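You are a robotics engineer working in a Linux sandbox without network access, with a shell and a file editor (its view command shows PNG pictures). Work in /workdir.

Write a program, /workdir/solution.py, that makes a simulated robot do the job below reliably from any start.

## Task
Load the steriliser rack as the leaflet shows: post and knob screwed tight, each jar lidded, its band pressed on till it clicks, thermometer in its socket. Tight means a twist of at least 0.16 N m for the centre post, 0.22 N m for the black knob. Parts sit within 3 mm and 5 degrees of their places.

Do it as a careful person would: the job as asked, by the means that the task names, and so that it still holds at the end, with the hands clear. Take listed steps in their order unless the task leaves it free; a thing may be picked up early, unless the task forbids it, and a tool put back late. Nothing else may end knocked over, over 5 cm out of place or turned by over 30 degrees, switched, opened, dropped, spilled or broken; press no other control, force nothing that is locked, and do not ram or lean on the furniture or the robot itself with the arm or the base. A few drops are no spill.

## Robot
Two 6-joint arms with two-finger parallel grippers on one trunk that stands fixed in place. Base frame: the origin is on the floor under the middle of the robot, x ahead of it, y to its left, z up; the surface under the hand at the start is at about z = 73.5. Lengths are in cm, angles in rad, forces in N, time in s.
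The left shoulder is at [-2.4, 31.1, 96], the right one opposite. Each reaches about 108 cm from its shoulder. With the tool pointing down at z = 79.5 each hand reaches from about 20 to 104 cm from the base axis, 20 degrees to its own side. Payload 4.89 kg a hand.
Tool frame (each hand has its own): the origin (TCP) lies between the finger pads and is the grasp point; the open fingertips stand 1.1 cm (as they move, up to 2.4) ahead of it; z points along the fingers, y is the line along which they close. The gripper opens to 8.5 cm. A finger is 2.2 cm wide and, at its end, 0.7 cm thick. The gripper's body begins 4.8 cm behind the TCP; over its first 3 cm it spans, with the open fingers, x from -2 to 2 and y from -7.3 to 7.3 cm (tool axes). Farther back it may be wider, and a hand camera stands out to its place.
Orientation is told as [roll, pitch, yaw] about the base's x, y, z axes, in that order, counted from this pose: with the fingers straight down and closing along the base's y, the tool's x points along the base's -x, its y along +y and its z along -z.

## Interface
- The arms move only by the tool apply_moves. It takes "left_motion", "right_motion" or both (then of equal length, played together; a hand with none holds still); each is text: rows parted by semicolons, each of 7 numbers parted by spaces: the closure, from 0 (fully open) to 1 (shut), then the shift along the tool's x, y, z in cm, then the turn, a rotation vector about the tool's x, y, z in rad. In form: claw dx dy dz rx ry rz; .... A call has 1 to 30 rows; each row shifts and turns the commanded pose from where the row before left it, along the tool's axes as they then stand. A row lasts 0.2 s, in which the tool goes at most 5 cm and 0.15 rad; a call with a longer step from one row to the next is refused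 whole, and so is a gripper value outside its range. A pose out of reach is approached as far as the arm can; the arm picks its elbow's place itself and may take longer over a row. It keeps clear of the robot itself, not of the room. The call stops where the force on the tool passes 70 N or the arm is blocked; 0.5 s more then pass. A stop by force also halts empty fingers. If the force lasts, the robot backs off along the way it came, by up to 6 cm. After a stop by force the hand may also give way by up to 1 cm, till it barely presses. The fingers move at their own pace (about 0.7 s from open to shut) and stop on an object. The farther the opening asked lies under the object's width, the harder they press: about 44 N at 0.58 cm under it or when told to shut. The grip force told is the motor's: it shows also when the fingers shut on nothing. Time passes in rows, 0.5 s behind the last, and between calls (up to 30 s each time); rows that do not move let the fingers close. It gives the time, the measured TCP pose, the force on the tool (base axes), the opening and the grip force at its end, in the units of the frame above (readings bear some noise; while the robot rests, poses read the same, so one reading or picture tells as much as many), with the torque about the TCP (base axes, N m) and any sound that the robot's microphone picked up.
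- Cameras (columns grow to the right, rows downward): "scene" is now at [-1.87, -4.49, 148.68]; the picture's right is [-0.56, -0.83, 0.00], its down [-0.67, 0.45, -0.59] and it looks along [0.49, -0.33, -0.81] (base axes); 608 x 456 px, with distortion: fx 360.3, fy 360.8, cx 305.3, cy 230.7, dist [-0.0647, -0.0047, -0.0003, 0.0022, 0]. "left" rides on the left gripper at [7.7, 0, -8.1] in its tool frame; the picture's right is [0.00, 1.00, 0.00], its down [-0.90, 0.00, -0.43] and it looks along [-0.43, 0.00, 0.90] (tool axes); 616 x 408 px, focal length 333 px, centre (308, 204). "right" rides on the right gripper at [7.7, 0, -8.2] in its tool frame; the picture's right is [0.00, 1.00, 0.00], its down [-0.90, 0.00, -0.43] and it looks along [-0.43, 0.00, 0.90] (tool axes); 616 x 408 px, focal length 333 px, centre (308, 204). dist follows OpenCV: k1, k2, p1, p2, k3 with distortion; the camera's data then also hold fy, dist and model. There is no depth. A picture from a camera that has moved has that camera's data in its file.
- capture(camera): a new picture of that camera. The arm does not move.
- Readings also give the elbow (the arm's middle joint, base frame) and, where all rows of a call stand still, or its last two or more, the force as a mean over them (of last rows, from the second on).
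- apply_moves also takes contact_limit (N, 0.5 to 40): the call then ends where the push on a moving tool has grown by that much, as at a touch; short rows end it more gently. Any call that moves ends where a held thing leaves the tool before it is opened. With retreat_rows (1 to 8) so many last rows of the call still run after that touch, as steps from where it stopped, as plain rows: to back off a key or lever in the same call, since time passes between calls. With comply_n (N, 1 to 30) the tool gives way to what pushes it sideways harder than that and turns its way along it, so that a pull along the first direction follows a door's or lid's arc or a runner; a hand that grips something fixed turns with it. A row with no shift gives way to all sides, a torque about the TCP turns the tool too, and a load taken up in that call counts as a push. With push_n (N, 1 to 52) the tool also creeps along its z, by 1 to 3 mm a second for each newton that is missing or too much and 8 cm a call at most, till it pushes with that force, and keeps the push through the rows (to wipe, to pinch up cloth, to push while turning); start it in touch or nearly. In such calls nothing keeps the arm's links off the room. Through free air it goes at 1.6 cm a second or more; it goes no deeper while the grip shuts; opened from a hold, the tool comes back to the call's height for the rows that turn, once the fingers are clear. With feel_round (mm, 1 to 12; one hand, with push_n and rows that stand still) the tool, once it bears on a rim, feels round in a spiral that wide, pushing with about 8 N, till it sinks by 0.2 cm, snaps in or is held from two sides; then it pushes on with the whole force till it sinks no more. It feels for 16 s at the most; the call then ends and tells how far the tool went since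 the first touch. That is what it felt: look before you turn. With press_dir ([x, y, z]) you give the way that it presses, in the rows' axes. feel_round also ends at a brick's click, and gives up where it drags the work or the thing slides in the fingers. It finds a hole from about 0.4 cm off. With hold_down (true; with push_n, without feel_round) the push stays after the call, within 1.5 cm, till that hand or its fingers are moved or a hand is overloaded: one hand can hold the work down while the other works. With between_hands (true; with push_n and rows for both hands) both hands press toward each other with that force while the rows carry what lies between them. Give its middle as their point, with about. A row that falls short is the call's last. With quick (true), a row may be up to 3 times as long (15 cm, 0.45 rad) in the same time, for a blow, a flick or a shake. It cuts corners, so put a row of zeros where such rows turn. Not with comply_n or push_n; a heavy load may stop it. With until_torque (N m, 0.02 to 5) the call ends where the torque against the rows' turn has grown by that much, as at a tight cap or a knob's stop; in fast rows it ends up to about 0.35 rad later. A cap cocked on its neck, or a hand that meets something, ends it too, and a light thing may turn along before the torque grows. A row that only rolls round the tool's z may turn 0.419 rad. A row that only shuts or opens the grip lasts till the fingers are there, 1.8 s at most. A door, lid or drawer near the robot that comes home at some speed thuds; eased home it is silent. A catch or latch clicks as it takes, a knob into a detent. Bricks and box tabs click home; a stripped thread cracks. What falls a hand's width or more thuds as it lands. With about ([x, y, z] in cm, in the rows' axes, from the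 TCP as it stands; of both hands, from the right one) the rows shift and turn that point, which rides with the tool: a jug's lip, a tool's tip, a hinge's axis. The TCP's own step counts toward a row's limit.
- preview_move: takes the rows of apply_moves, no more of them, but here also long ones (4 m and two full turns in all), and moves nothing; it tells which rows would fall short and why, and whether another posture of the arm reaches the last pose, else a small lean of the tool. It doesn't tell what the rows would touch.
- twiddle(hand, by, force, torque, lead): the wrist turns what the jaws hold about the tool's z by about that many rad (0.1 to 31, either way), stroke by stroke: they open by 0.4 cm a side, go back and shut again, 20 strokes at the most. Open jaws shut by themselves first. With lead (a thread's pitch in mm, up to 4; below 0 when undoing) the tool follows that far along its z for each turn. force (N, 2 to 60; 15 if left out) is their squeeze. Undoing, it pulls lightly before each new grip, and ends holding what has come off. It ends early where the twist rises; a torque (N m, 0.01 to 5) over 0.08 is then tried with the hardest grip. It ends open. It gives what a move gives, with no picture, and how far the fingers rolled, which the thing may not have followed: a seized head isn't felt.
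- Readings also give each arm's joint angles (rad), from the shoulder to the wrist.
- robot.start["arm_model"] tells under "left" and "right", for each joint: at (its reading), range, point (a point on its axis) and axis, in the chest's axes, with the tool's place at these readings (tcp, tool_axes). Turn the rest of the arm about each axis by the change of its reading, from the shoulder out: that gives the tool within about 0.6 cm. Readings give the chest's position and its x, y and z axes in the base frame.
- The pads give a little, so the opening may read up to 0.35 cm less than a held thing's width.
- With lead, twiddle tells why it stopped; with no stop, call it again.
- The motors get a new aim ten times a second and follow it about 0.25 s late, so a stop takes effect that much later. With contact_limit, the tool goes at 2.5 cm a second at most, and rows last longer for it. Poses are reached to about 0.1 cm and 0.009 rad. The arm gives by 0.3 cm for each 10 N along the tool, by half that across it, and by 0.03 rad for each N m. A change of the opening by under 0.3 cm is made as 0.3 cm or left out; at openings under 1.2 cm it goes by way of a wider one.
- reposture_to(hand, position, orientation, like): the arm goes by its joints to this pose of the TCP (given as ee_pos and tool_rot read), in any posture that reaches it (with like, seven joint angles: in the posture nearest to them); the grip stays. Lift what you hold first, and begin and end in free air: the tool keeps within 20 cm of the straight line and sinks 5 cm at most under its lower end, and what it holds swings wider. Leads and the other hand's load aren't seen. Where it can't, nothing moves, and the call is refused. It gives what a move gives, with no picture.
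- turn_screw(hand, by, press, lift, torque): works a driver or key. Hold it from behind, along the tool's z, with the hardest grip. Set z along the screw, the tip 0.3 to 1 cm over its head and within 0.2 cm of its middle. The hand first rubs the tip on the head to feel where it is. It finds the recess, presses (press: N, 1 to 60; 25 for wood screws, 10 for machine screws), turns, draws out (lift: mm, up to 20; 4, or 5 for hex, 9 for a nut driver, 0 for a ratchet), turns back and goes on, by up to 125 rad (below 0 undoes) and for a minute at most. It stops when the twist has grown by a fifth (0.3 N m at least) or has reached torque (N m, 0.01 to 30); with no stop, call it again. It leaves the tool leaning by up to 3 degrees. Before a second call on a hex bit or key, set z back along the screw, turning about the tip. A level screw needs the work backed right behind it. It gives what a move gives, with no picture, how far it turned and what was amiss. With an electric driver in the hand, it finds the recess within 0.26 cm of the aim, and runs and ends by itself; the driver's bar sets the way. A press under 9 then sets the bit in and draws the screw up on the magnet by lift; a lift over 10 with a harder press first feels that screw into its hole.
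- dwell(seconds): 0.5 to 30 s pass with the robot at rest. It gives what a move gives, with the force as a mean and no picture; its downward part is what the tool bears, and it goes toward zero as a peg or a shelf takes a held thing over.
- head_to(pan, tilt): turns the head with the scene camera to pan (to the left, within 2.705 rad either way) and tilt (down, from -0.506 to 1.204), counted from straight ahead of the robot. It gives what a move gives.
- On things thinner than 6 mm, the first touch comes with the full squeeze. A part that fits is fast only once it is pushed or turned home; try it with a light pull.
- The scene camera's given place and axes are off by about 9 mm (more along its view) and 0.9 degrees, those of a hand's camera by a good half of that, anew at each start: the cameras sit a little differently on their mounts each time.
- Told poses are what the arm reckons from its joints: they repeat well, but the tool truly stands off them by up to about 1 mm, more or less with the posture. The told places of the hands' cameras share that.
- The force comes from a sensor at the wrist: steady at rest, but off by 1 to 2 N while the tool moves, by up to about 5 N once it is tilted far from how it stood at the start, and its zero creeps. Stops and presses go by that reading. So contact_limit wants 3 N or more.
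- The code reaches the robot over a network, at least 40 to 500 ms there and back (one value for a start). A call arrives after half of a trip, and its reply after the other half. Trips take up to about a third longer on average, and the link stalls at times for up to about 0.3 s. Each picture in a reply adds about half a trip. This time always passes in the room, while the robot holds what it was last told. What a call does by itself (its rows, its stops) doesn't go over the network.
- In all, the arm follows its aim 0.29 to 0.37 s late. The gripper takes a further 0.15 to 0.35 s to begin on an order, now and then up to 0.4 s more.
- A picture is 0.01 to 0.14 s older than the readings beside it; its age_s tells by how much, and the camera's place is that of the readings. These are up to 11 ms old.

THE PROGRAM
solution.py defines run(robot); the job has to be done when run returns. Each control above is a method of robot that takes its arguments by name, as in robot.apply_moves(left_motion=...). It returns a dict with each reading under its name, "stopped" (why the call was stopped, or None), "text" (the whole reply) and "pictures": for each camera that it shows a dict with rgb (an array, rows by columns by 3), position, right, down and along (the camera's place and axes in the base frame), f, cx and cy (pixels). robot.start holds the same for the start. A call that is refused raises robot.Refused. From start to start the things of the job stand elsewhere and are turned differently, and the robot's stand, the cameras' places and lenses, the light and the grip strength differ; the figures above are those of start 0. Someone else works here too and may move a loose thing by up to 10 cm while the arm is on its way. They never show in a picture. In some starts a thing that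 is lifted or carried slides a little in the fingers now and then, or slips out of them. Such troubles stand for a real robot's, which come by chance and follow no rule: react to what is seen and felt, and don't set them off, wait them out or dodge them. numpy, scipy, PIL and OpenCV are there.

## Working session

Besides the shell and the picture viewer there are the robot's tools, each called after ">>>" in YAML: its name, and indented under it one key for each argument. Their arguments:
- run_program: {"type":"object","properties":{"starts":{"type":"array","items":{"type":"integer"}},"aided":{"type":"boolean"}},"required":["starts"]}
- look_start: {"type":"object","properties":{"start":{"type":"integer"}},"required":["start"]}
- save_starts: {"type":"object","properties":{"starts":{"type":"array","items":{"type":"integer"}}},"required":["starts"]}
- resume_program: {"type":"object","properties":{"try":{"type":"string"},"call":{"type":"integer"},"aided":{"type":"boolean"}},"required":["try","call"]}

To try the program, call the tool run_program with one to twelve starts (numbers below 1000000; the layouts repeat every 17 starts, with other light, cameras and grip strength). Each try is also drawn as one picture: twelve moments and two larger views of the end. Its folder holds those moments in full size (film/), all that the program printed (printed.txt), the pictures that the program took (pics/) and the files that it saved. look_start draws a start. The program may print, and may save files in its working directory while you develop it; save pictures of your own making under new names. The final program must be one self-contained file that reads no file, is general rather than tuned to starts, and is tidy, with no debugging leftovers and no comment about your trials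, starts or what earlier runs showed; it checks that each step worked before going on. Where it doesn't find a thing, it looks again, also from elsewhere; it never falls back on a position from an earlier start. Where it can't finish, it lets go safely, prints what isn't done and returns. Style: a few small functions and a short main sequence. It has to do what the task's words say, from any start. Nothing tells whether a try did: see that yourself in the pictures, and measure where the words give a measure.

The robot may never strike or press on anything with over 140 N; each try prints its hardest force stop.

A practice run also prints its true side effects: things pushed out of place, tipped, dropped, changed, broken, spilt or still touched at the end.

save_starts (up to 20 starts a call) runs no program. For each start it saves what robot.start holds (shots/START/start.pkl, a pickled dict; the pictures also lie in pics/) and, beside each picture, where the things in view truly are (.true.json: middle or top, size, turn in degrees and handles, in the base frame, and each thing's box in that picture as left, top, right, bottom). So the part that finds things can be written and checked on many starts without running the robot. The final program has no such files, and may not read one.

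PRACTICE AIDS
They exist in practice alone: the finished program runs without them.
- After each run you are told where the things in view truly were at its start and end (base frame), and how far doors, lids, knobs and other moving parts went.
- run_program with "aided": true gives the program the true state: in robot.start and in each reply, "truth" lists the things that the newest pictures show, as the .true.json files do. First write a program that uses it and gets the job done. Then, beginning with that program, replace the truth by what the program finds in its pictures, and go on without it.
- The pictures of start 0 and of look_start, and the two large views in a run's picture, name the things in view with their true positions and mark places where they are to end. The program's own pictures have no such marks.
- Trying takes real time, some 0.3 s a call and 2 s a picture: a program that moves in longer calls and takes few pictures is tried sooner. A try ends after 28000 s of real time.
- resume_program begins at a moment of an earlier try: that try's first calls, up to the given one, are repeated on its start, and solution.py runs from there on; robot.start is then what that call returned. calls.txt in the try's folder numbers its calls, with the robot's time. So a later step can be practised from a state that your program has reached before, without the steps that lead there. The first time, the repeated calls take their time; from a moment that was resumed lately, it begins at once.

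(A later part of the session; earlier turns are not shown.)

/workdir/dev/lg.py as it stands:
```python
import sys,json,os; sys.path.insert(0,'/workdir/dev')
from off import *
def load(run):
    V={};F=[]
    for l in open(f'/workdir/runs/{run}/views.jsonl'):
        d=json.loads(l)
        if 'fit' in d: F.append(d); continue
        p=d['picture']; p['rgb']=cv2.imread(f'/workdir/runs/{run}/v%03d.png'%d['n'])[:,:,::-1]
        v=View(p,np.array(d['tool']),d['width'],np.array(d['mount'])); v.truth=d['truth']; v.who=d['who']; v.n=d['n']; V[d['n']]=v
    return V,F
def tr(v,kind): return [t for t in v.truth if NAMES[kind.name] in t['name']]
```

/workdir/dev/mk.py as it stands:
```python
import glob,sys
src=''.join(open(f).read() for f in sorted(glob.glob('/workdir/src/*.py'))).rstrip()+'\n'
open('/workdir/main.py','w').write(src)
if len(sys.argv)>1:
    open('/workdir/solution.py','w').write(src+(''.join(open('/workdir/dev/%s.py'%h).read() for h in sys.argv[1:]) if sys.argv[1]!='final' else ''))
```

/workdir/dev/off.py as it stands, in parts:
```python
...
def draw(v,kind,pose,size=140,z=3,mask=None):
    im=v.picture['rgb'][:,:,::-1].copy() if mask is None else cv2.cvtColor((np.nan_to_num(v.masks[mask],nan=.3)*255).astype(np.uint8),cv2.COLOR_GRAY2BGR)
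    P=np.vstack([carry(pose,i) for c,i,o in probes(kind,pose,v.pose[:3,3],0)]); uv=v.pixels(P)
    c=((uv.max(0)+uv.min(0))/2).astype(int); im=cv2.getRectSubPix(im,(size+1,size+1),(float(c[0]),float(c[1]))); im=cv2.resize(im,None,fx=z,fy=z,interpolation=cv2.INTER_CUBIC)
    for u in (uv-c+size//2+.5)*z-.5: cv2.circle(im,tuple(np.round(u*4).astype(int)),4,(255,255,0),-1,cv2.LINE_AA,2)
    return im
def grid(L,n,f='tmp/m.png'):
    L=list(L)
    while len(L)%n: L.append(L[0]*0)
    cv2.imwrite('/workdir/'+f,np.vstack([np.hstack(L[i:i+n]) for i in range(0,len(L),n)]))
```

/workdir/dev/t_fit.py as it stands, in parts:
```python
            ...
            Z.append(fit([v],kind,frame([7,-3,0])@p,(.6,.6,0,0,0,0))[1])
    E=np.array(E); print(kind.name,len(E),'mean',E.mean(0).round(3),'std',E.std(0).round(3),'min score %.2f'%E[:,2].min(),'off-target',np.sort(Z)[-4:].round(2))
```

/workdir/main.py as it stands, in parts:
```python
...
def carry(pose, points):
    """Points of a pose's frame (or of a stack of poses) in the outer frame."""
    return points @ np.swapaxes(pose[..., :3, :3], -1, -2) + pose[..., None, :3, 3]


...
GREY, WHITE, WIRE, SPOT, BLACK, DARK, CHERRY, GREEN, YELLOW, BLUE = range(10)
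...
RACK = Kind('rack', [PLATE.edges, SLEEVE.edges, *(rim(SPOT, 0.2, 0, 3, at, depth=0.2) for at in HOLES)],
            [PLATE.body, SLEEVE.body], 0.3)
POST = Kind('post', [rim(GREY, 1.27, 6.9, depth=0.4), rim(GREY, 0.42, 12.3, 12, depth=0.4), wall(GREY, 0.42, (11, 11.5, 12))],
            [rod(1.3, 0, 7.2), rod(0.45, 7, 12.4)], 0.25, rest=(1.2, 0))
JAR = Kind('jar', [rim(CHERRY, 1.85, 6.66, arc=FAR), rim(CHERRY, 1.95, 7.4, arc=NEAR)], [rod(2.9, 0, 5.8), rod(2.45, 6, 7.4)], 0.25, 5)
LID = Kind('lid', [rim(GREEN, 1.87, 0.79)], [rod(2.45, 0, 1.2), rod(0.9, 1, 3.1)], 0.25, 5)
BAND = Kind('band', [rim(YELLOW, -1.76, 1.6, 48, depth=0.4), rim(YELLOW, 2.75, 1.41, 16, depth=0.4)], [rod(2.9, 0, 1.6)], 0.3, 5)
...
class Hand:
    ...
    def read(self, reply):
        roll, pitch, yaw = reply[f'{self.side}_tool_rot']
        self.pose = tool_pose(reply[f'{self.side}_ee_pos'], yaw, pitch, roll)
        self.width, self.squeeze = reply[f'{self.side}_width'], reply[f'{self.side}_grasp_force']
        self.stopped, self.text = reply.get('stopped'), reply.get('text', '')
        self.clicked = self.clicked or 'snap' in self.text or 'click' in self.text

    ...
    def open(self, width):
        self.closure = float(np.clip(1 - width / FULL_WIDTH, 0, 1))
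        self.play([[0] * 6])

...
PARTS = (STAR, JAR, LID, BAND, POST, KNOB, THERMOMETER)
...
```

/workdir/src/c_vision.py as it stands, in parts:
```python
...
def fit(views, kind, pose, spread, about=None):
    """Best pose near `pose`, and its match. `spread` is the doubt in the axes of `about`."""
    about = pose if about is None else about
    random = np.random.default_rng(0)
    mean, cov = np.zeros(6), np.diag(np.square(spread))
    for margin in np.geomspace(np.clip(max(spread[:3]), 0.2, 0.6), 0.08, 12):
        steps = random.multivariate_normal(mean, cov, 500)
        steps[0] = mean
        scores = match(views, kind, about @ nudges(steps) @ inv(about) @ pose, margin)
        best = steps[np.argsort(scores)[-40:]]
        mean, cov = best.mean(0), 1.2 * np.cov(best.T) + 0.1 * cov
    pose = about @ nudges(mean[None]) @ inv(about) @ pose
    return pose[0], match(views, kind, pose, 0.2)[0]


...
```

View /workdir/runs/016_start4/film.png

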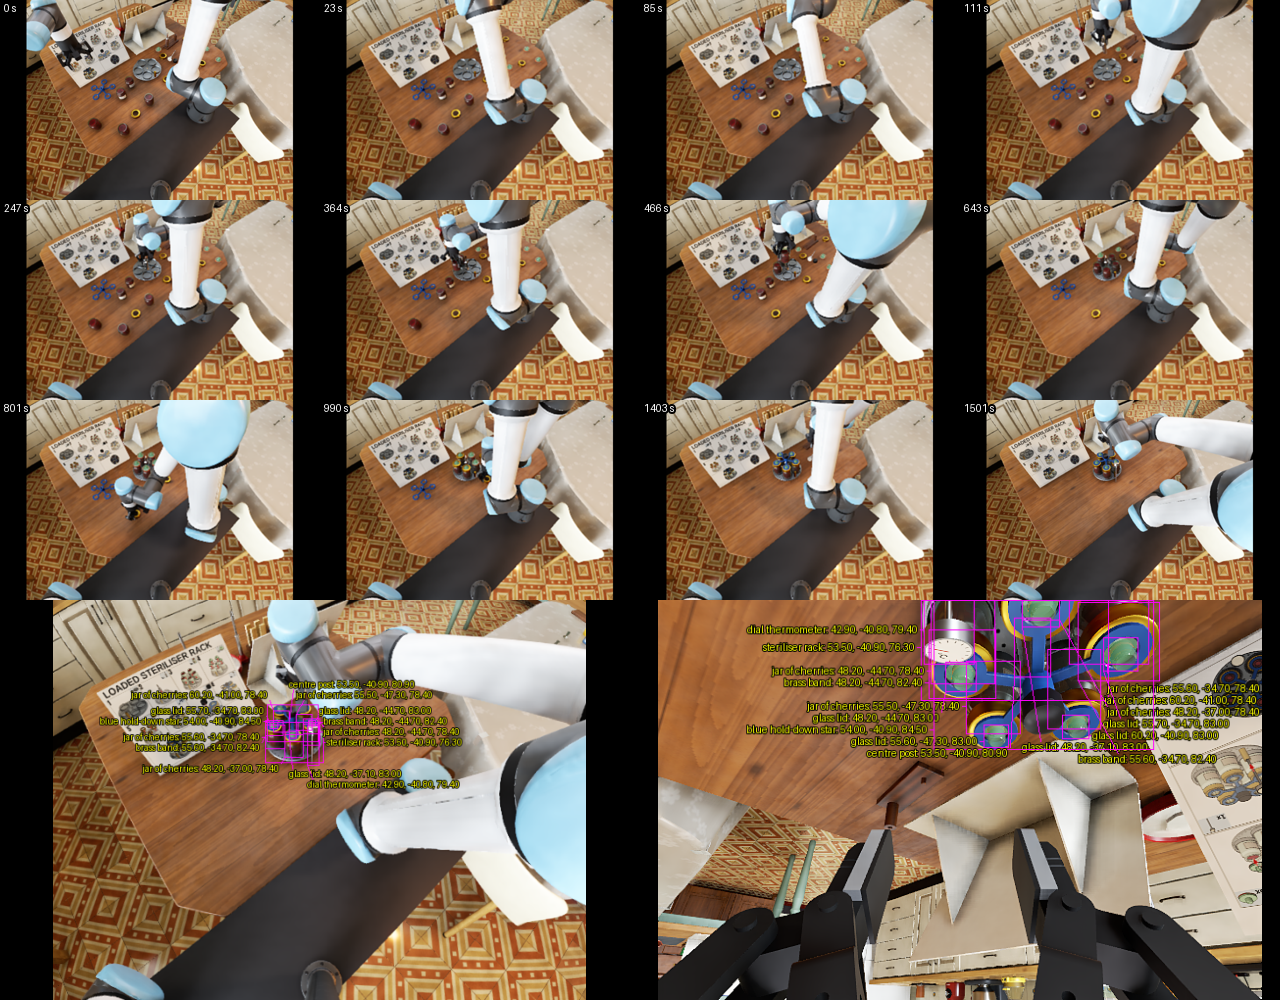

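```bash
cd /workdir && grep -v "trim<" runs/016_start4/log.txt | sed -n '/== post/,/== thermometer/p' | grep -E "^==|fit|stopped|MISHAP|choose|push|heard|rolled|left the" | sed -E 's/<persist.*(<run)? v/ v/; s/stopped in row [0-9]+ \(right hand\): the force.*/STOP/; s/lean 0.0 //' | cut -c1-190 | awk '!/find_rack|in_fingers/' | head -150
```

```text
== post screw
   fit post measure<relocate<inspect<fetch<screw v42 [62.70 -68.18 74.70] moved [0.03 0.09 0.00] score 0.52 err [0.30 0.12 0.00] tilt 0
   choose ('post', 'cost 0.00 gap 5.30', '[62.70 -68.18 82.49]', 'yaw -0.65', 'sin pitch 0.00', 6.3, 0.9)
   fit post measure<relocate<take<fetch<screw v47 [62.71 -68.11 74.70] moved [0.01 0.07 0.00] score 0.51 err [0.31 0.19 0.00] tilt 0
65 feel<lower<set_in<fetch {'contact_limit': 5} [53.71 -41.02 82.98] [0.01 -0.00 -0.26] F [0 -1 -3] w 2.52 44 t125/145 STOP
68 screw<persist<persist<run<run {'by': 28, 'lead': 1.25, 'torque': 0.22, 'force': 25} [53.61 -40.99 82.64] [-0.00 0.00 -2.86] F [-0 -0 0] w 3.84 0 t199/227 fingers rolled: 18.326 strokes: 7
69 screw<persist<persist<run<run {'by': 28, 'lead': 1.25, 'torque': 0.22, 'force': 25} [53.58 -40.96 82.54] [-0.01 0.00 -0.19] F [0 -0 -0] w 3.84 0 t247/282 fingers rolled: 6.615 strokes: 5 
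76 feel<touch<screw<persist {'contact_limit': 5} [53.79 -40.93 89.39] [-0.00 0.00 -0.26] F [-0 -1 0] w 0.68 0 t258/292 STOP
== jar put
   choose ('jar', 'cost 0.06 gap 5.10', '[25.86 -3.27 79.11]', 'yaw 0.79', 'sin pitch 0.00', 4.8, 1.15)
   fit jar measure<relocate<take<fetch<put v82 [26.08 -3.23 73.50] moved [0.23 0.03 0.00] score 0.61 err [0.28 0.17 0.00] tilt 0
98 feel<lower<set_in<fetch {'contact_limit': 5} [60.46 -41.01 81.45] [-0.00 -0.00 -0.65] F [0 -0 -3] w 5.8 43 t304/342 STOP
99 push<lower<set_in<fetch {'push_n': 8, 'feel_round': 6} [60.35 -41.18 80.33] [0.01 -0.00 -0.61] F [-0 1 4] w 5.8 43 t324/373 the right tool went since the first touch: [-0.07, -0.09, 0.03]
   fit jar confirm<put v102 [60.22 -40.97 74.80] moved [-0.17 -0.07 0.00] score 0.73 err [0.12 0.03 0.10] tilt 0
== jar put
   choose ('jar', 'cost 0.06 gap 4.51', '[31.40 -25.38 79.11]', 'yaw 0.13', 'sin pitch 0.00', 4.8, 1.15)
   fit jar measure<relocate<take<fetch<put v107 [31.66 -25.30 73.50] moved [0.26 0.08 0.00] score 0.51 err [0.36 0.10 0.00] tilt 0
123 feel<lower<set_in<fetch {'contact_limit': 5} [55.90 -34.58 81.63] [0.01 0.00 -1.44] F [-0 -1 -3] w 5.76 43 t371/425 STOP
124 push<lower<set_in<fetch {'push_n': 8, 'feel_round': 6} [55.64 -34.91 80.26] [-0.00 -0.01 -1.43] F [0 -0 -2] w 5.76 43 t376/434 the right tool went since the first touch: [-0.24, -0.3, -1
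   fit jar confirm<put v127 [55.70 -34.52 74.80] moved [-0.10 0.09 0.00] score 0.59 err [0.10 0.08 0.10] tilt 0
== jar put
   choose ('jar', 'cost 0.05 gap 28.90', '[38.99 7.63 79.11]', 'yaw 0.79', 'sin pitch 0.00', 4.8, 1.15)
   fit jar measure<relocate<take<fetch<put v132 [40.45 5.71 73.50] moved [1.47 -1.92 0.00] score 0.00 err [10.45 1.31 0.00] tilt 0
!! MISHAP it is not where it was
   choose ('jar', 'cost 0.05 gap 37.35', '[29.81 4.49 79.11]', 'yaw 0.79', 'sin pitch 0.00', 4.8, 1.15)
   fit jar measure<relocate<take<fetch<put v158 [30.05 4.59 73.50] moved [0.24 0.11 0.00] score 0.66 err [0.05 0.19 0.00] tilt 0
169 feel<lower<set_in<fetch {'contact_limit': 5} [48.26 -36.99 80.25] [-0.00 0.00 -0.01] F [0 -0 -3] w 5.76 44 t478/551 STOP
   fit jar confirm<put v172 [48.25 -36.85 74.80] moved [-0.03 0.09 0.00] score 0.73 err [0.15 0.15 0.10] tilt 0
== jar put
   choose ('jar', 'cost 0.17 gap 2.67', '[49.95 -23.83 79.11]', 'yaw -0.39', 'sin pitch 0.00', 4.8, 1.15)
   fit jar measure<relocate<take<fetch<put v177 [50.14 -23.84 73.50] moved [0.20 -0.01 0.00] score 0.64 err [0.34 0.06 0.00] tilt 0
187 feel<lower<set_in<fetch {'contact_limit': 5} [48.27 -44.68 80.54] [0.00 -0.01 1.44] F [0 1 -4] w 5.76 42 t517/596 STOP
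   fit jar confirm<put v190 [48.22 -44.73 74.80] moved [-0.02 -0.01 0.00] score 0.69 err [0.12 0.07 0.10] tilt 0
== jar put
   choose ('jar', 'cost 0.81 gap 15.12', '[46.48 -14.95 79.07]', 'yaw 0.26', 'sin pitch 0.30', 4.8, 1.15)
   fit jar measure<relocate<take<fetch<put v195 [46.45 -14.97 73.50] moved [0.20 0.04 0.00] score 0.54 err [0.35 0.13 0.00] tilt 0
211 feel<lower<set_in<fetch {'contact_limit': 5} [55.75 -47.59 81.43] [-0.01 0.30 -1.31] F [-2 -3 -2] w 5.72 43 t564/648 STOP
212 push<lower<set_in<fetch {'push_n': 8, 'feel_round': 6} [55.65 -47.80 80.23] [-0.00 0.31 -1.30] F [-1 -1 -1] w 5.72 43 t568/655 the right tool went since the first touch: [0.01, -0.16, -1
   fit jar confirm<put v215 [55.71 -47.18 74.80] moved [0.08 -0.01 0.00] score 0.62 err [0.21 0.02 0.10] tilt 0
== lid uncover
== lid put
   choose ('lid', 'cost 0.20 gap 7.36', '[25.65 -88.55 77.50]', 'yaw -1.44', 'sin pitch 0.00', 2.3, 0.72)
   fit lid measure<relocate<take<fetch<put v220 [25.59 -88.41 73.50] moved [-0.06 0.13 0.00] score 0.83 err [0.09 0.19 0.05] tilt 0
237 feel<lower<set_in<fetch {'contact_limit': 5} [60.08 -41.01 85.48] [-0.01 0.00 -0.28] F [0 0 -0] w 1.76 43 t614/707 STOP
   fit lid confirm<put v240 [60.26 -40.94 81.57] moved [0.19 0.02 0.00] score 0.94 err [0.06 0.06 0.12] tilt 0
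== lid put
   choose ('lid', 'cost 0.22 gap 5.05', '[34.85 -65.59 77.50]', 'yaw -1.05', 'sin pitch 0.00', 2.3, 0.72)
   fit lid measure<relocate<take<fetch<put v245 [34.82 -65.45 73.50] moved [-0.03 0.14 0.00] score 0.72 err [0.12 0.25 0.05] tilt 0
261 feel<lower<set_in<fetch {'contact_limit': 5} [55.55 -34.58 85.55] [0.00 -0.00 0.39] F [-0 -1 0] w 1.8 44 t658/753 STOP
   fit lid confirm<put v264 [55.78 -34.44 81.57] moved [0.20 0.04 0.00] score 0.93 err [0.08 0.06 0.12] tilt 0
== lid put
   choose ('lid', 'cost 0.20 gap 30.25', '[39.10 -90.87 77.50]', 'yaw -1.18', 'sin pitch 0.00', 2.3, 0.72)
   fit lid measure<relocate<take<fetch<put v269 [39.10 -90.73 73.50] moved [0.00 0.14 0.00] score 0.79 err [0.10 0.17 0.05] tilt 0
284 feel<lower<set_in<fetch {'contact_limit': 5} [48.31 -36.91 85.53] [-0.01 0.00 -0.14] F [0 -1 0] w 1.8 44 t701/797 STOP
   fit lid confirm<put v287 [48.46 -36.83 81.57] moved [0.21 0.02 0.00] score 0.92 err [0.16 0.07 0.12] tilt 0
== lid put
   choose ('lid', 'cost 0.21 gap 3.62', '[45.76 -69.81 77.50]', 'yaw -0.92', 'sin pitch 0.00', 2.3, 0.72)
   fit lid measure<relocate<take<fetch<put v292 [45.69 -69.67 73.50] moved [-0.07 0.14 0.00] score 0.78 err [0.09 0.23 0.05] tilt 0
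305 feel<lower<set_in<fetch {'contact_limit': 5} [48.16 -44.74 85.56] [-0.01 0.01 -0.27] F [-1 -1 0] w 1.76 44 t739/841 STOP
   fit lid confirm<put v308 [48.39 -44.61 81.57] moved [0.17 0.12 0.00] score 0.92 err [0.09 0.09 0.12] tilt 0
== lid put
   choose ('lid', 'cost 0.21 gap 2.68', '[64.12 -60.46 77.50]', 'yaw -0.52', 'sin pitch 0.00', 2.3, 0.72)
   fit lid measure<relocate<take<fetch<put v313 [64.04 -60.45 73.50] moved [-0.08 0.01 0.00] score 0.86 err [0.14 0.05 0.05] tilt 0
324 feel<lower<set_in<fetch {'contact_limit': 5} [55.70 -47.13 85.52] [0.00 0.00 -0.39] F [-1 -0 -0] w 1.8 44 t774/880 STOP
   fit lid confirm<put v327 [55.76 -47.01 81.57] moved [0.06 0.17 0.00] score 0.91 err [0.16 0.09 0.12] tilt 0
== band press_band
   choose ('band', 'cost 0.33 gap 20.30', '[30.68 -14.15 75.74]', 'yaw 0.52', 'sin pitch 0.00', 0.9, 0.65)
   fit band measure<relocate<take<fetch<press_band v332 [30.55 -14.11 73.50] moved [-0.13 0.04 0.00] score 0.82 err [0.05 0.09 0.00] tilt 0
345 feel<lower<set_in<fetch {'contact_limit': 5} [60.20 -40.95 84.00] [-0.00 0.00 -0.01] F [-0 -0 -0] w 5.76 43 t817/929 STOP
352 feel<touch<press_band<persist {'contact_limit': 5} [60.22 -40.90 85.63] [0.00 -0.00 -0.14] F [0 -0 -0] w 3.84 0 t830/942 STOP
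353 push<press_band<persist<persist {'push_n': 25} [60.33 -40.86 85.59] [-0.01 -0.00 -0.14] F [-4 0 27] w 3.64 6 t833/950
354 push<press_band<persist<persist {'push_n': 38} [60.33 -40.88 85.48] [-0.00 -0.00 -0.14] F [-8 1 37] w 3.72 8 t836/956 heard: snap
355 move<withdraw<confirm<press_band  [60.25 -40.89 90.82] [0.00 0.00 -0.14] F [0 -0 -2] w 3.84 0 t837/958 stopped in row 2 (right hand): the held thing left the tool; the commanded 
   fit band confirm<press_band v357 [60.32 -40.88 81.70] moved [0.07 0.06 0.00] score 0.83 err [23.02 4.52 8.20] tilt 0
== band press_band
   choose ('band', 'cost 0.40 gap 37.13', '[31.52 -75.76 75.74]', 'yaw -1.31', 'sin pitch 0.00', 0.9, 0.65)
   fit band measure<relocate<take<fetch<press_band v362 [31.64 -75.76 73.50] moved [0.12 -0.00 0.00] score 0.92 err [0.24 0.04 0.00] tilt 0
375 feel<lower<set_in<fetch {'contact_limit': 5} [55.71 -34.57 83.98] [0.00 0.00 1.30] F [-1 -1 -0] w 5.48 43 t880/1009 STOP
384 feel<touch<press_band<persist {'contact_limit': 5} [55.82 -34.41 85.62] [0.00 0.00 0.39] F [0 -0 0] w 3.8 0 t897/1024 STOP
385 push<press_band<persist<persist {'push_n': 25} [55.86 -34.43 85.58] [-0.00 -0.00 0.39] F [-4 1 24] w 3.72 8 t900/1031
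386 push<press_band<persist<persist {'push_n': 38} [55.82 -34.43 85.48] [-0.00 -0.00 0.39] F [-9 -0 37] w 3.68 8 t903/1038 heard: snap
387 move<withdraw<confirm<press_band  [55.79 -34.44 90.72] [0.00 0.00 0.39] F [-0 -0 -2] w 3.8 0 t904/1040 stopped in row 2 (right hand): the held thing left the tool; the commanded 
   fit band confirm<press_band v389 [55.78 -34.59 81.70] moved [-0.00 -0.15 0.00] score 0.85 err [0.18 0.11 0.10] tilt 0
== band press_band
   choose ('band', 'cost 0.37 gap 3.08', '[59.12 -87.02 75.74]', 'yaw -1.18', 'sin pitch 0.00', 0.9, 0.65)
   fit band measure<relocate<take<fetch<press_band v394 [59.06 -86.90 73.50] moved [-0.06 0.12 0.00] score 0.91 err [0.16 0.20 0.00] tilt 0
409 feel<lower<set_in<fetch {'contact_limit': 5} [48.47 -36.83 85.08] [0.01 -0.00 -0.53] F [-0 0 -0] w 5.72 43 t946/1084 STOP
410 push<lower<set_in<fetch {'push_n': 8, 'feel_round': 6} [48.36 -36.88 83.99] [-0.01 -0.01 -0.52] F [-1 0 0] w 5.72 44 t950/1094 the right tool went since the first touch: [-0.15, -0.05, -
416 feel<touch<press_band<persist {'contact_limit': 5} [48.54 -36.84 85.64] [-0.01 0.00 -0.13] F [0 0 0] w 3.8 0 t962/1106 STOP
417 push<press_band<persist<persist {'push_n': 25} [48.62 -36.84 85.59] [-0.01 -0.01 -0.14] F [-2 1 25] w 3.72 10 t964/1113
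418 push<press_band<persist<persist {'push_n': 38} [48.58 -36.83 85.48] [-0.01 -0.01 -0.14] F [-5 1 38] w 3.72 9 t967/1120 heard: snap
419 move<withdraw<confirm<press_band  [48.56 -36.84 90.88] [-0.00 -0.01 -0.14] F [0 0 -2] w 3.8 0 t968/1122 stopped in row 2 (right hand): the held thing left the tool; the commanded 
   fit band confirm<press_band v421 [48.38 -36.97 81.70] moved [-0.08 -0.13 0.00] score 0.88 err [-7.22 -2.27 0.10] tilt 0
== band press_band
   choose ('band', 'cost 0.36 gap 2.58', '[37.46 -45.36 75.74]', 'yaw -0.26', 'sin pitch 0.00', 0.9, 0.65)
   fit band measure<relocate<take<fetch<press_band v426 [37.37 -45.45 73.50] moved [-0.09 -0.09 0.00] score 0.90 err [0.07 -0.05 0.00] tilt 0
437 feel<lower<set_in<fetch {'contact_limit': 5} [48.34 -44.67 84.01] [-0.00 0.00 0.64] F [-1 0 -0] w 5.68 43 t1004/1159 STOP
446 feel<touch<press_band<persist {'contact_limit': 5} [48.32 -44.62 85.65] [-0.00 0.00 -0.14] F [0 0 -0] w 3.76 0 t1020/1172 STOP
447 push<press_band<persist<persist {'push_n': 25} [48.38 -44.62 85.49] [0.00 0.01 -0.13] F [-6 2 24] w 3.68 8 t1024/1180 heard: snap
448 move<withdraw<confirm<press_band  [48.26 -44.55 91.43] [0.00 0.00 -0.13] F [-0 0 -1] w 3.8 0 t1025/1183 stopped in row 2 (right hand): the held thing left the tool; the commanded 
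   fit band confirm<press_band v450 [48.32 -44.64 81.70] moved [-0.07 -0.03 0.00] score 0.87 err [0.12 0.06 0.10] tilt 0
== band press_band
   choose ('band', 'cost 0.47 gap 1.97', '[56.15 -58.39 75.74]', 'yaw 0.92', 'sin pitch 0.00', 0.9, 0.65)
   fit band measure<relocate<take<fetch<press_band v455 [56.15 -58.33 73.50] moved [0.00 0.07 0.00] score 0.98 err [0.15 0.07 0.00] tilt 0
472 feel<lower<set_in<fetch {'contact_limit': 5} [55.74 -46.97 85.14] [-0.01 -0.01 -1.31] F [1 0 -1] w 5.72 43 t1070/1227 STOP
473 push<lower<set_in<fetch {'push_n': 8, 'feel_round': 6} [55.71 -47.15 84.01] [-0.02 -0.01 -1.31] F [-0 -1 0] w 5.72 43 t1073/1236 the right tool went since the first touch: [-0.04, -0.15,
482 feel<touch<press_band<persist {'contact_limit': 5} [55.79 -46.99 85.63] [0.00 0.00 -0.39] F [-0 0 -0] w 3.8 0 t1090/1252 STOP
483 push<press_band<persist<persist {'push_n': 25} [55.83 -46.97 85.42] [0.00 0.00 -0.39] F [-3 4 24] w 3.68 5 t1094/1260 heard: snap
484 move<withdraw<confirm<press_band  [55.74 -46.99 91.41] [-0.00 -0.01 -0.39] F [0 0 -1] w 3.84 0 t1095/1262 stopped in row 2 (right hand): the held thing left the tool; the commanded 
   fit band confirm<press_band v486 [55.68 -47.22 81.70] moved [-0.08 -0.21 0.00] score 0.87 err [7.48 -2.52 0.10] tilt 0
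== star put
   choose ('star', 'cost 0.20 gap 8.17', '[59.65 -7.37 76.64]', 'yaw 0.63', 'sin pitch 0.00', 1.7, 0.95)
   fit star measure<relocate<take<fetch<put v491 [59.74 -7.31 73.50] moved [0.09 0.06 0.00] score 0.94 err [-0.26 -0.21 0.00] tilt 0
504 feel<lower<set_in<fetch {'contact_limit': 5} [53.62 -40.83 90.02] [-0.00 0.00 -0.01] F [1 -1 -2] w 2.6 44 t1130/1298 STOP
505 push<lower<set_in<fetch {'push_n': 8, 'feel_round': 6} [53.68 -40.92 86.41] [-0.00 0.00 -0.01] F [0 -0 0] w 2.6 44 t1135/1320 the right tool went since the first touch: [0.05, -0.08, -3.
   fit star confirm<put v508 [53.56 -40.84 83.30] moved [-0.06 0.02 0.00] score 0.89 err [-0.44 0.06 0.10] tilt 0
== knob screw
   fit knob measure<relocate<inspect<fetch<screw v517 [46.27 -62.13 73.44] lean 2.9 moved [-0.02 0.03 -0.06] score 0.53
   fit knob measure<relocate<inspect<fetch<screw v517 [46.28 -62.17 73.50] moved [0.02 0.02 0.00] score 0.52
   choose ('knob', 'cost 0.12 gap 1.94', '[46.28 -62.17 76.23]', 'yaw 0.52', 'sin pitch 0.00', 1.2, 0.8)
   fit knob measure<relocate<take<fetch<screw v522 [46.24 -62.17 73.55] lean 2.4 moved [-0.05 -0.00 0.05] score 0.56
   fit knob measure<relocate<take<fetch<screw v522 [46.28 -62.15 73.50] moved [-0.00 0.01 0.00] score 0.56
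536 feel<lower<set_in<fetch {'contact_limit': 5} [53.66 -40.97 89.31] [0.00 -0.00 -0.26] F [2 -2 -1] w 3.36 44 t1184/1376 STOP
538 screw<persist<persist<run<run {'by': 28, 'lead': 1.25, 'torque': 0.29, 'force': 25} [53.46 -40.93 89.17] [0.00 0.00 -2.88] F [0 -0 -2] w 4.88 0 t1258/1530 fingers rolled: 18.326 strokes:
539 screw<persist<persist<run<run {'by': 28, 'lead': 1.25, 'torque': 0.29, 'force': 25} [53.49 -40.94 89.04] [0.01 0.01 -2.86] F [-0 -0 -2] w 4.88 0 t1329/1676 fingers rolled: 15.708 strokes
540 screw<persist<persist<run<run {'by': 28, 'lead': 1.25, 'torque': 0.29, 'force': 25} [53.49 -40.95 89.05] [0.00 -0.00 -0.07] F [0 -1 -2] w 4.88 0 t1369/1761 fingers rolled: 3.91 strokes: 
546 feel<touch<screw<persist {'contact_limit': 5} [53.59 -40.87 90.57] [0.01 -0.00 -0.26] F [1 -0 -1] w 0.56 0 t1380/1772 STOP
== thermometer put
```

```bash
cd /workdir && python - <<'EOF'
import sys; sys.path.insert(0,'/workdir/dev')
from lg import *
L=[cv2.imread(f'runs/016_start{s}/v{n}.png') for s,n in [(1,595),(1,599),(4,600),(4,604)]]
grid(L,2)
EOF
```

```text
(no output)
```

View /workdir/tmp/m.png

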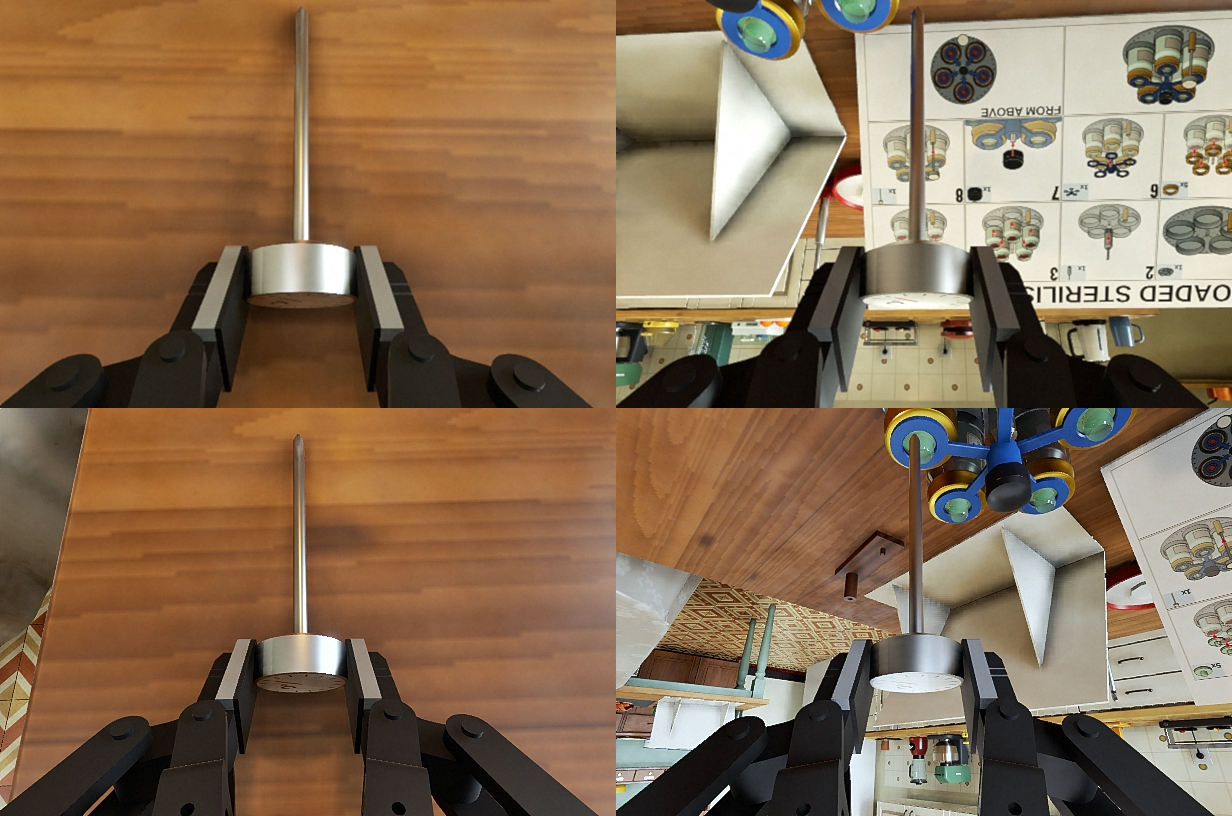

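```bash
cd /workdir && cat > dev/t_slide.py <<'EOF'
import sys; sys.path.insert(0,'/workdir/dev')
from lg import *
KIND={k.name:k for k in PARTS}
for run in sys.argv[1:]:
    V,F=load(run); o=[]; ref=None
    for f in F:
        if 'in_fingers' not in f['who']: continue
        v=V[f['views'][-1]]; k=KIND[f['fit']]
        T=[t for t in tr(v,k) if norm(np.array(t['centre'])-v.tool[:3,3])<9]
        if not T: 
            if 'take' in f['who']: ref=None
            continue
        t=min(T,key=lambda t:norm(np.array(t['centre'])-v.tool[:3,3])); c=carry(inv(v.tool),np.array([t['centre']]))[0]
        if 'take' in f['who']: ref=(c,t['tilt'])
        elif ref is not None:
            d=c-ref[0]
            o.append('%s%d %s t%d>%d%s'%(k.name[:4],v.n,np.round(d,1).tolist(),ref[1],t['tilt'],' <<<<' if norm(d)>.25 else ''))
    print(run,' | '.join(o))
EOF
python dev/t_slide.py 016_start1 016_start4
python - <<'EOF'
import sys; sys.path.insert(0,'/workdir/dev')
from lg import *
L=[]
for run in ('016_start1','016_start4'):
    V,F=load(run); c=0
    for f in F:
        if f['fit']=='jar' and f['score']>.2 and ('relocate' in f['who'] or 'confirm' in f['who']) and c<4:
            v=V[f['views'][-1]]; c+=1
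            L+= [draw(v,JAR,np.array(f['pose']),200,1.5), draw(v,JAR,np.array(f['pose']),200,1.5,CHERRY)]
grid(L,4)
EOF
```

```text
016_start1 post82 [0.0, -0.0, -0.0] t3>2 | jar117 [-0.1, 0.0, 0.0] t0>0 | jar141 [-0.0, -0.0, 0.0] t0>0 | jar163 [-0.0, -0.1, -0.0] t0>0 | jar184 [0.0, -0.0, -0.0] t0>0 | jar206 [-0.1, 0.1, -0.0] t0>0 | lid227 [0.1, -0.1, -0.0] t0>0 | lid250 [-0.0, -0.0, 0.0] t0>0 | lid273 [0.0, -0.0, -0.0] t0>0 | lid296 [-0.1, -0.1, 0.0] t0>0 | lid317 [0.0, -0.1, 0.0] t0>0 | band404 [-0.0, 0.1, 0.0] t0>0 | band458 [0.0, -0.1, -0.0] t0>0 | star491 [-0.0, -0.0, -0.1] t0>0 | ther599 [-0.0, -0.0, 0.1] t83>1
016_start4 post60 [-0.0, 0.0, 0.1] t1>1 | jar95 [0.0, 0.0, 0.0] t0>0 | jar118 [-0.0, -0.0, -0.0] t0>0 | jar166 [0.0, -0.0, 0.0] t0>0 | jar185 [-0.0, -0.0, -0.0] t0>0 | jar208 [-0.0, -0.1, 0.1] t0>0 | lid232 [0.0, -0.0, 0.0] t0>1 | lid257 [0.0, -0.0, 0.1] t0>0 | lid282 [-0.0, 0.0, 0.0] t0>0 | lid300 [-0.1, 0.0, 0.0] t0>0 | lid322 [-0.0, -0.1, 0.1] t0>0 | band370 [0.0, 0.1, -0.1] t0>0 | band435 [-0.0, 0.0, -0.0] t0>0 | band468 [0.0, -0.1, -0.0] t0>0 | star501 [-0.1, -0.0, 0.0] t0>1 | ther604 [0.0, 0.0, 0.0] t83>1
```

View /workdir/tmp/m.png

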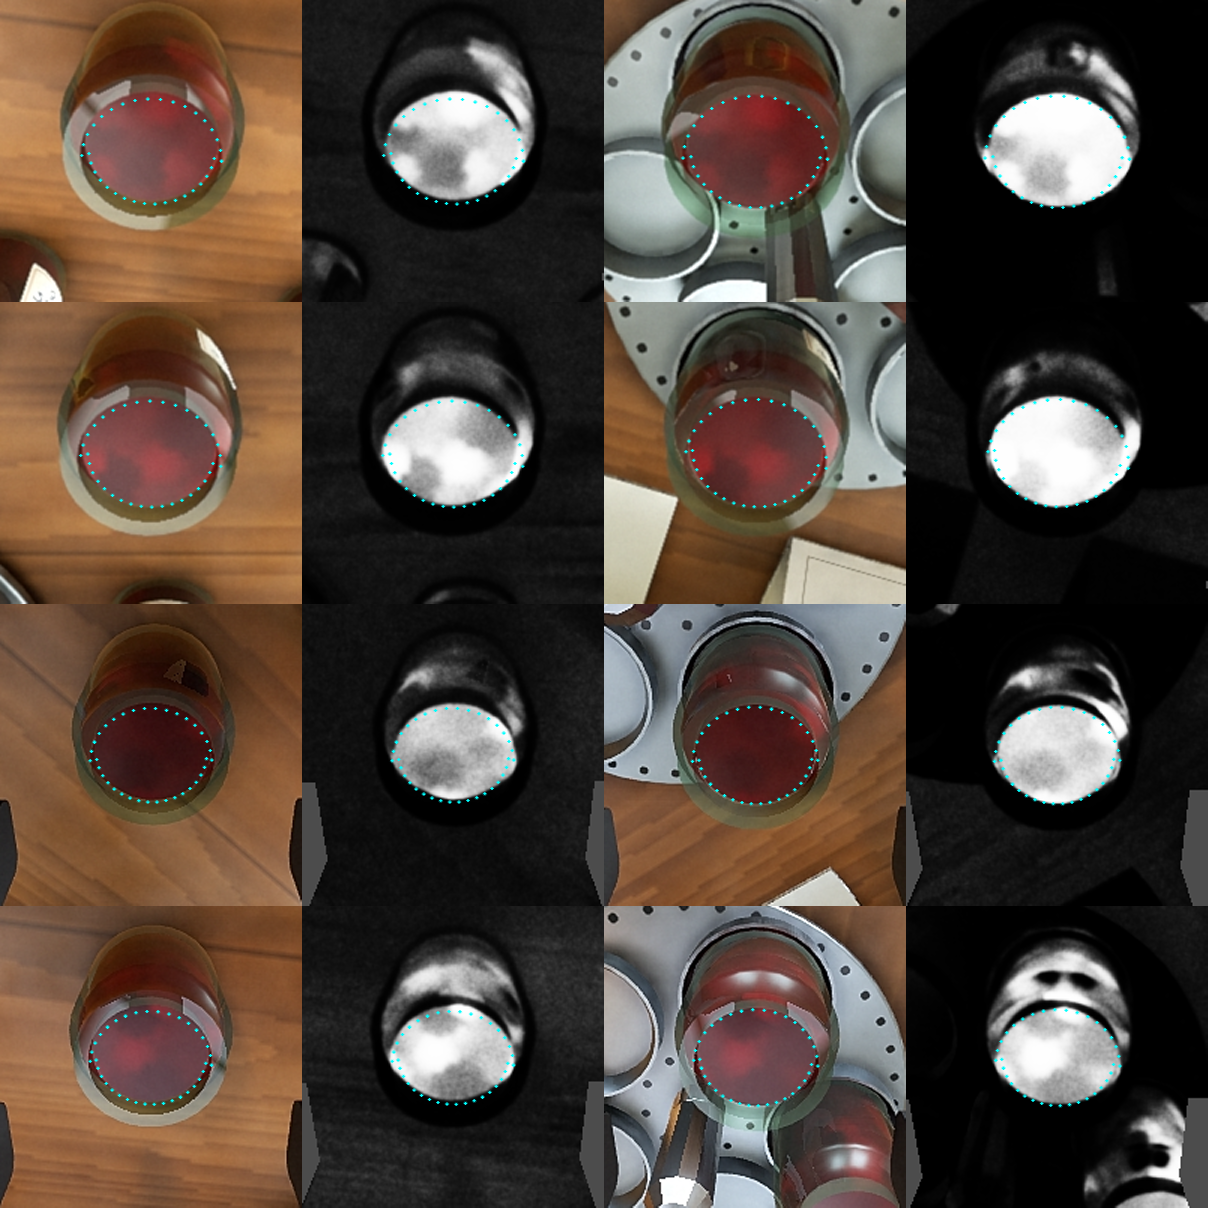

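```bash
cd /workdir && python - <<'EOF'
def sub(p,a,b):
    p='/workdir/src/'+p; s=open(p).read(); assert a in s,(p,a); open(p,'w').write(s.replace(a,b))
sub('c_vision.py','''    mean, cov = np.zeros(6), np.diag(np.square(spread))
    for margin in np.geomspace(np.clip(max(spread[:3]), 0.2, 0.6), 0.08, 12):
        steps = random.multivariate_normal(mean, cov, 500)
''','''    mean, cov = np.zeros(6), np.diag(np.square(spread))
    least = cov / max(spread[:3]) ** 2 / 9
    for margin in np.geomspace(np.clip(max(spread[:3]), 0.2, 0.6), 0.07, 12):
        steps = random.multivariate_normal(mean, cov + least * margin ** 2, 500)
''')
EOF
python dev/mk.py
cat > dev/t_replay.py <<'EOF'
import sys; sys.path.insert(0,'/workdir/dev')
from lg import *
KIND={k.name:k for k in PARTS+(RACK,)}
rows=[]
for ri,run in enumerate(sys.argv[1:]):
    V,F=load(run)
    for f in F:
        k=KIND.get(f['fit']); who=f['who']
        if k not in (JAR,LID,BAND,POST,RACK) or 'in_fingers' in who or f['score']<.25 or 'survey' in who or 'inspect' in who: continue
        vs=[V[n] for n in f['views']]; p0=np.array(f['from']); v=vs[-1]
        p,sc=fit(vs,k,p0,(.6,.6,0,0,0,0) if 'relocate' in who else (.2,.2,0,0,0,0) if k is not RACK else (.3,.3,0,0,0,.02))
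        T=[t for t in tr(v,k) if norm(p[:2,3]-t['centre'][:2])<1]
        if T: rows.append((ri,k.name+('/pick' if 'relocate' in who else '/seat'),p[:2,3]-T[0]['centre'][:2],v.tool[:2,:2]/norm(v.tool[:2,:2],axis=0),sc,np.array(f['pose'])[:2,3]-T[0]['centre'][:2]))
names=sorted({r[1] for r in rows}); nr=len(sys.argv)-1
for col in (5,2):
    A=[];b=[]
    for r in rows:
        M=np.zeros((2,2*nr+2*len(names))); M[:,2*r[0]:2*r[0]+2]=np.eye(2); j=2*nr+2*names.index(r[1]); M[:,j:j+2]=r[3]; A.append(M); b.append(r[col])
    x=np.linalg.lstsq(np.vstack(A),np.concatenate(b),rcond=None)[0]; res=(np.concatenate(b)-np.vstack(A)@x).reshape(-1,2)
    print('old' if col==5 else 'new','run offsets',x[:2*nr].round(2).reshape(-1,2).tolist())
    for i,n in enumerate(names):
        m=[r[1]==n for r in rows]; print('  ',n,sum(m),'tool bias',x[2*nr+2*i:2*nr+2*i+2].round(2),'res sd',res[m].std(0).round(2),'min score %.2f'%min(r[4] for r in rows if r[1]==n))
EOF
python dev/t_replay.py 016_start1 016_start4; grep -h "find_rack" runs/016_start*/log.txt | sed -E 's/.*(v[0-9]+).*score ([0-9.]+).*/\1:\2/' | tr '\n' ' '
```

```text
old run offsets [[0.16, -0.02], [0.14, 0.05]]
   band/pick 8 tool bias [0.05 0.02] res sd [0.06 0.09] min score 0.88
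   band/seat 4 tool bias [-0.01  0.02] res sd [0.03 0.03] min score 0.81
   jar/pick 10 tool bias [-0.16  0.07] res sd [0.09 0.04] min score 0.47
   jar/seat 10 tool bias [-0.01  0.04] res sd [0.04 0.04] min score 0.48
   lid/pick 10 tool bias [0.14 0.02] res sd [0.04 0.04] min score 0.81
   lid/seat 10 tool bias [0.01 0.02] res sd [0.04 0.02] min score 0.88
   post/pick 2 tool bias [-0.05  0.21] res sd [0. 0.] min score 0.47
   rack/seat 36 tool bias [-0.    0.02] res sd [0.04 0.03] min score 0.25
new run offsets [[0.16, -0.01], [0.14, 0.06]]
   band/pick 8 tool bias [0.01 0.  ] res sd [0.04 0.03] min score 0.88
   band/seat 4 tool bias [-0.    0.02] res sd [0.03 0.03] min score 0.81
   jar/pick 10 tool bias [-0.07  0.02] res sd [0.1  0.04] min score 0.47
   jar/seat 10 tool bias [0.02 0.02] res sd [0.02 0.03] min score 0.48
   lid/pick 10 tool bias [-0.   -0.01] res sd [0.03 0.03] min score 0.81
   lid/seat 10 tool bias [0.02 0.01] res sd [0.04 0.02] min score 0.88
   post/pick 2 tool bias [0.01 0.03] res sd [0.01 0.  ] min score 0.47
   rack/seat 36 tool bias [-0.    0.01] res sd [0.03 0.03] min score 0.25
v54:0.51 v82:0.62 v117:0.37 v141:0.52 v163:0.43 v184:0.43 v206:0.37 v227:0.45 v250:0.46 v273:0.49 v296:0.45 v317:0.46 v341:0.45 v375:0.41 v404:0.46 v431:0.35 v458:0.38 v491:0.27 v491:0.09 v523:0.27 v523:0.09 v599:0.03 v599:0.04 v60:0.65 v95:0.51 v118:0.43 v153:0.56 v166:0.49 v185:0.42 v208:0.44 v232:0.49 v257:0.41 v282:0.50 v300:0.52 v322:0.43 v342:0.50 v370:0.46 v407:0.39 v435:0.39 v468:0.45 v501:0.33 v533:0.38 v604:0.04 v604:0.05 
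```

```bash
cd /workdir && cat > dev/t_tcp.py <<'EOF'
import sys; sys.path.insert(0,'/workdir/dev')
from lg import *
KIND={k.name:k for k in PARTS}
for run in sys.argv[1:]:
    V,F=load(run)
    for where in ('take','set_in'):
        A=[];b=[];X=[]
        for f in F:
            if 'in_fingers' not in f['who'] or where not in f['who'] or f['fit'] not in ('jar','lid','band'): continue
            v=V[f['views'][-1]]; k=KIND[f['fit']]
            T=[t for t in tr(v,k) if norm(np.array(t['centre'])-v.tool[:3,3])<4]
            if T:
                c=carry(inv(v.tool),np.array([T[0]['centre']]))[0]; A.append(v.tool[:2,1]); b.append(c[1])
        A=np.array(A); x=np.linalg.lstsq(A,b,rcond=None)[0]
        print(run,where,len(b),'true - told TCP',x.round(2),'res',(b-A@x).std().round(2),'sd',(np.sqrt(np.diag(inv(A.T@A)))*.04).round(2))
    d=np.array([carry(inv(v.tool),v.told[None,:3,3])[0] for v in V.values()]); print(' told cam in tool',d.mean(0).round(2),d.std(0).round(3))
EOF
python dev/t_tcp.py 016_start1 016_start4
```

```text
016_start1 take 13 true - told TCP [0.02 0.05] res 0.04 sd [0.02 0.01]
016_start1 set_in 12 true - told TCP [-0.06  0.03] res 0.02 sd [0.02 0.01]
 told cam in tool [ 7.6   0.07 -8.21] [0.053 0.063 0.035]
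016_start4 take 15 true - told TCP [-0.01  0.02] res 0.03 sd [0.01 0.01]
016_start4 set_in 13 true - told TCP [-0.02  0.  ] res 0.03 sd [0.02 0.02]
 told cam in tool [ 7.63  0.08 -8.21] [0.064 0.057 0.025]
```

```bash
cd /workdir && python - <<'EOF'
import sys; sys.path.insert(0,'/workdir/dev')
from lg import *
for run in ('016_start1','016_start4'):
    V,F=load(run); vs=list(V.values())
    A=np.vstack([np.c_[v.tool[:3,:3],np.eye(3)] for v in vs]); b=np.concatenate([v.told[:3,3]-v.tool[:3,3] for v in vs])
    x=np.linalg.lstsq(A,b,rcond=None)[0]; print(x.round(3),(b-A@x).reshape(-1,3).std(0).round(3))
    rel=[inv(v.tool)@v.told for v in vs]; R0=Rotation.from_matrix([r[:3,:3] for r in rel]).mean()
    rv=np.array([(Rotation.from_matrix(r[:3,:3])*R0.inv()).as_rotvec() for r in rel]); print('rot sd',rv.std(0).round(4))
    for v,r,w in list(zip(vs,rel,rv))[:40:2]: print(v.n,v.who[:28],r[:3,3].round(2),w.round(3),v.picture.get('age_s'))
EOF
```

```text
[ 7.683e+00  2.000e-03 -8.148e+00  1.180e-01  6.200e-02  5.800e-02] [0.02  0.023 0.021]
rot sd [0.0013 0.0008 0.0007]
4 overview<table_views<first_s [ 7.57  0.07 -8.22] [ 0.003 -0.001 -0.001] 0.041
10 overview<table_views<first_s [ 7.54  0.02 -8.28] [-0.002 -0.001 -0.001] 0.047
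17 overview<table_views<first_s [ 7.58  0.1  -8.24] [ 0.001  0.001 -0.   ] 0.036
23 first_survey<run<run<<module [ 7.74  0.1  -8.2 ] [-0.     0.001 -0.001] 0.035
27 first_survey<run<run<<module [ 7.61  0.08 -8.18] [-0.    -0.001 -0.001] 0.038
31 first_survey<run<run<<module [ 7.63 -0.09 -8.28] [ 0.001 -0.002  0.001] 0.031
38 overview<table_views<survey< [ 7.6   0.08 -8.28] [ 0.002  0.002 -0.001] 0.019
44 overview<table_views<survey< [ 7.59  0.02 -8.27] [-0.005  0.     0.   ] 0.027
51 overview<table_views<survey< [ 7.6   0.11 -8.23] [ 0.001 -0.     0.   ] 0.045
58 overview<inspect<fetch<screw [ 7.58  0.06 -8.23] [-0.001  0.002 -0.   ] 0.043
64 overview<inspect<fetch<screw [ 7.6   0.08 -8.26] [ 0.001  0.001 -0.001] 0.029
78 take<fetch<screw<persist<per [ 7.62  0.12 -8.21] [ 0.001  0.001 -0.001] 0.03
104 take<fetch<put<persist<persi [ 7.54  0.04 -8.22] [-0.001 -0.    -0.   ] 0.039
117 set_in<fetch<put<persist<per [ 7.58 -0.05 -8.21] [-0.    -0.001  0.   ] 0.033
129 take<fetch<put<persist<persi [ 7.57  0.07 -8.22] [ 0.001  0.    -0.   ] 0.033
141 set_in<fetch<put<persist<per [ 7.56  0.01 -8.21] [-0. -0.  0.] 0.042
153 take<fetch<put<persist<persi [ 7.54  0.04 -8.18] [-0. -0.  0.] 0.023
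163 set_in<fetch<put<persist<per [ 7.75  0.13 -8.23] [0.001 0.001 0.001] 0.032
174 take<fetch<put<persist<persi [ 7.53  0.01 -8.19] [-0.    -0.001  0.   ] 0.022
184 set_in<fetch<put<persist<per [ 7.62  0.1  -8.24] [ 0.     0.001 -0.   ] 0.03
[ 7.688e+00 -2.000e-03 -8.165e+00  9.900e-02  8.400e-02  3.300e-02] [0.021 0.023 0.021]
rot sd [0.0013 0.0009 0.0008]
4 overview<table_views<first_s [ 7.65  0.03 -8.24] [ 0.    -0.001  0.   ] 0.046
10 overview<table_views<first_s [ 7.57  0.07 -8.24] [-0.001 -0.    -0.   ] 0.023
17 overview<table_views<first_s [ 7.58  0.09 -8.27] [ 0.004  0.003 -0.003] 0.044
23 first_survey<run<run<<module [ 7.77  0.09 -8.18] [ 0.     0.002 -0.002] 0.028
27 first_survey<run<run<<module [ 7.54  0.05 -8.23] [ 0.001  0.004 -0.001] 0.034
31 first_survey<run<run<<module [ 7.67 -0.11 -8.25] [ 0.002  0.001 -0.001] 0.02
36 overview<inspect<fetch<screw [ 7.61  0.1  -8.25] [-0.     0.001 -0.   ] 0.04
42 overview<inspect<fetch<screw [ 7.6   0.1  -8.24] [-0.001  0.001  0.001] 0.019
56 take<fetch<screw<persist<per [ 7.68  0.14 -8.2 ] [-0.001 -0.001 -0.   ] 0.025
82 take<fetch<put<persist<persi [ 7.58 -0.02 -8.2 ] [0.001 0.    0.   ] 0.034
95 set_in<fetch<put<persist<per [ 7.66  0.13 -8.23] [-0.001 -0.001 -0.002] 0.024
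107 take<fetch<put<persist<persi [ 7.57  0.07 -8.19] [ 0.001 -0.001 -0.001] 0.021
118 set_in<fetch<put<persist<per [ 7.75  0.08 -8.2 ] [-0.002 -0.    -0.001] 0.037
132 take<fetch<put<persist<persi [ 7.56  0.01 -8.2 ] [-0.     0.     0.001] 0.021
140 overview<table_views<survey< [ 7.62  0.07 -8.23] [-0.001 -0.001  0.   ] 0.039
147 overview<table_views<survey< [ 7.62  0.07 -8.21] [-0.    -0.003  0.   ] 0.043
153 overview<table_views<survey< [ 7.6   0.09 -8.2 ] [ 0.003  0.001 -0.   ] 0.039
162 take<fetch<put<persist<persi [ 7.56  0.01 -8.17] [ 0.001 -0.     0.   ] 0.02
172 confirm<put<persist<persist< [ 7.63  0.06 -8.21] [-0.001 -0.    -0.   ] 0.047
181 take<fetch<put<persist<persi [ 7.62  0.12 -8.22] [0.001 0.    0.   ] 0.032
```

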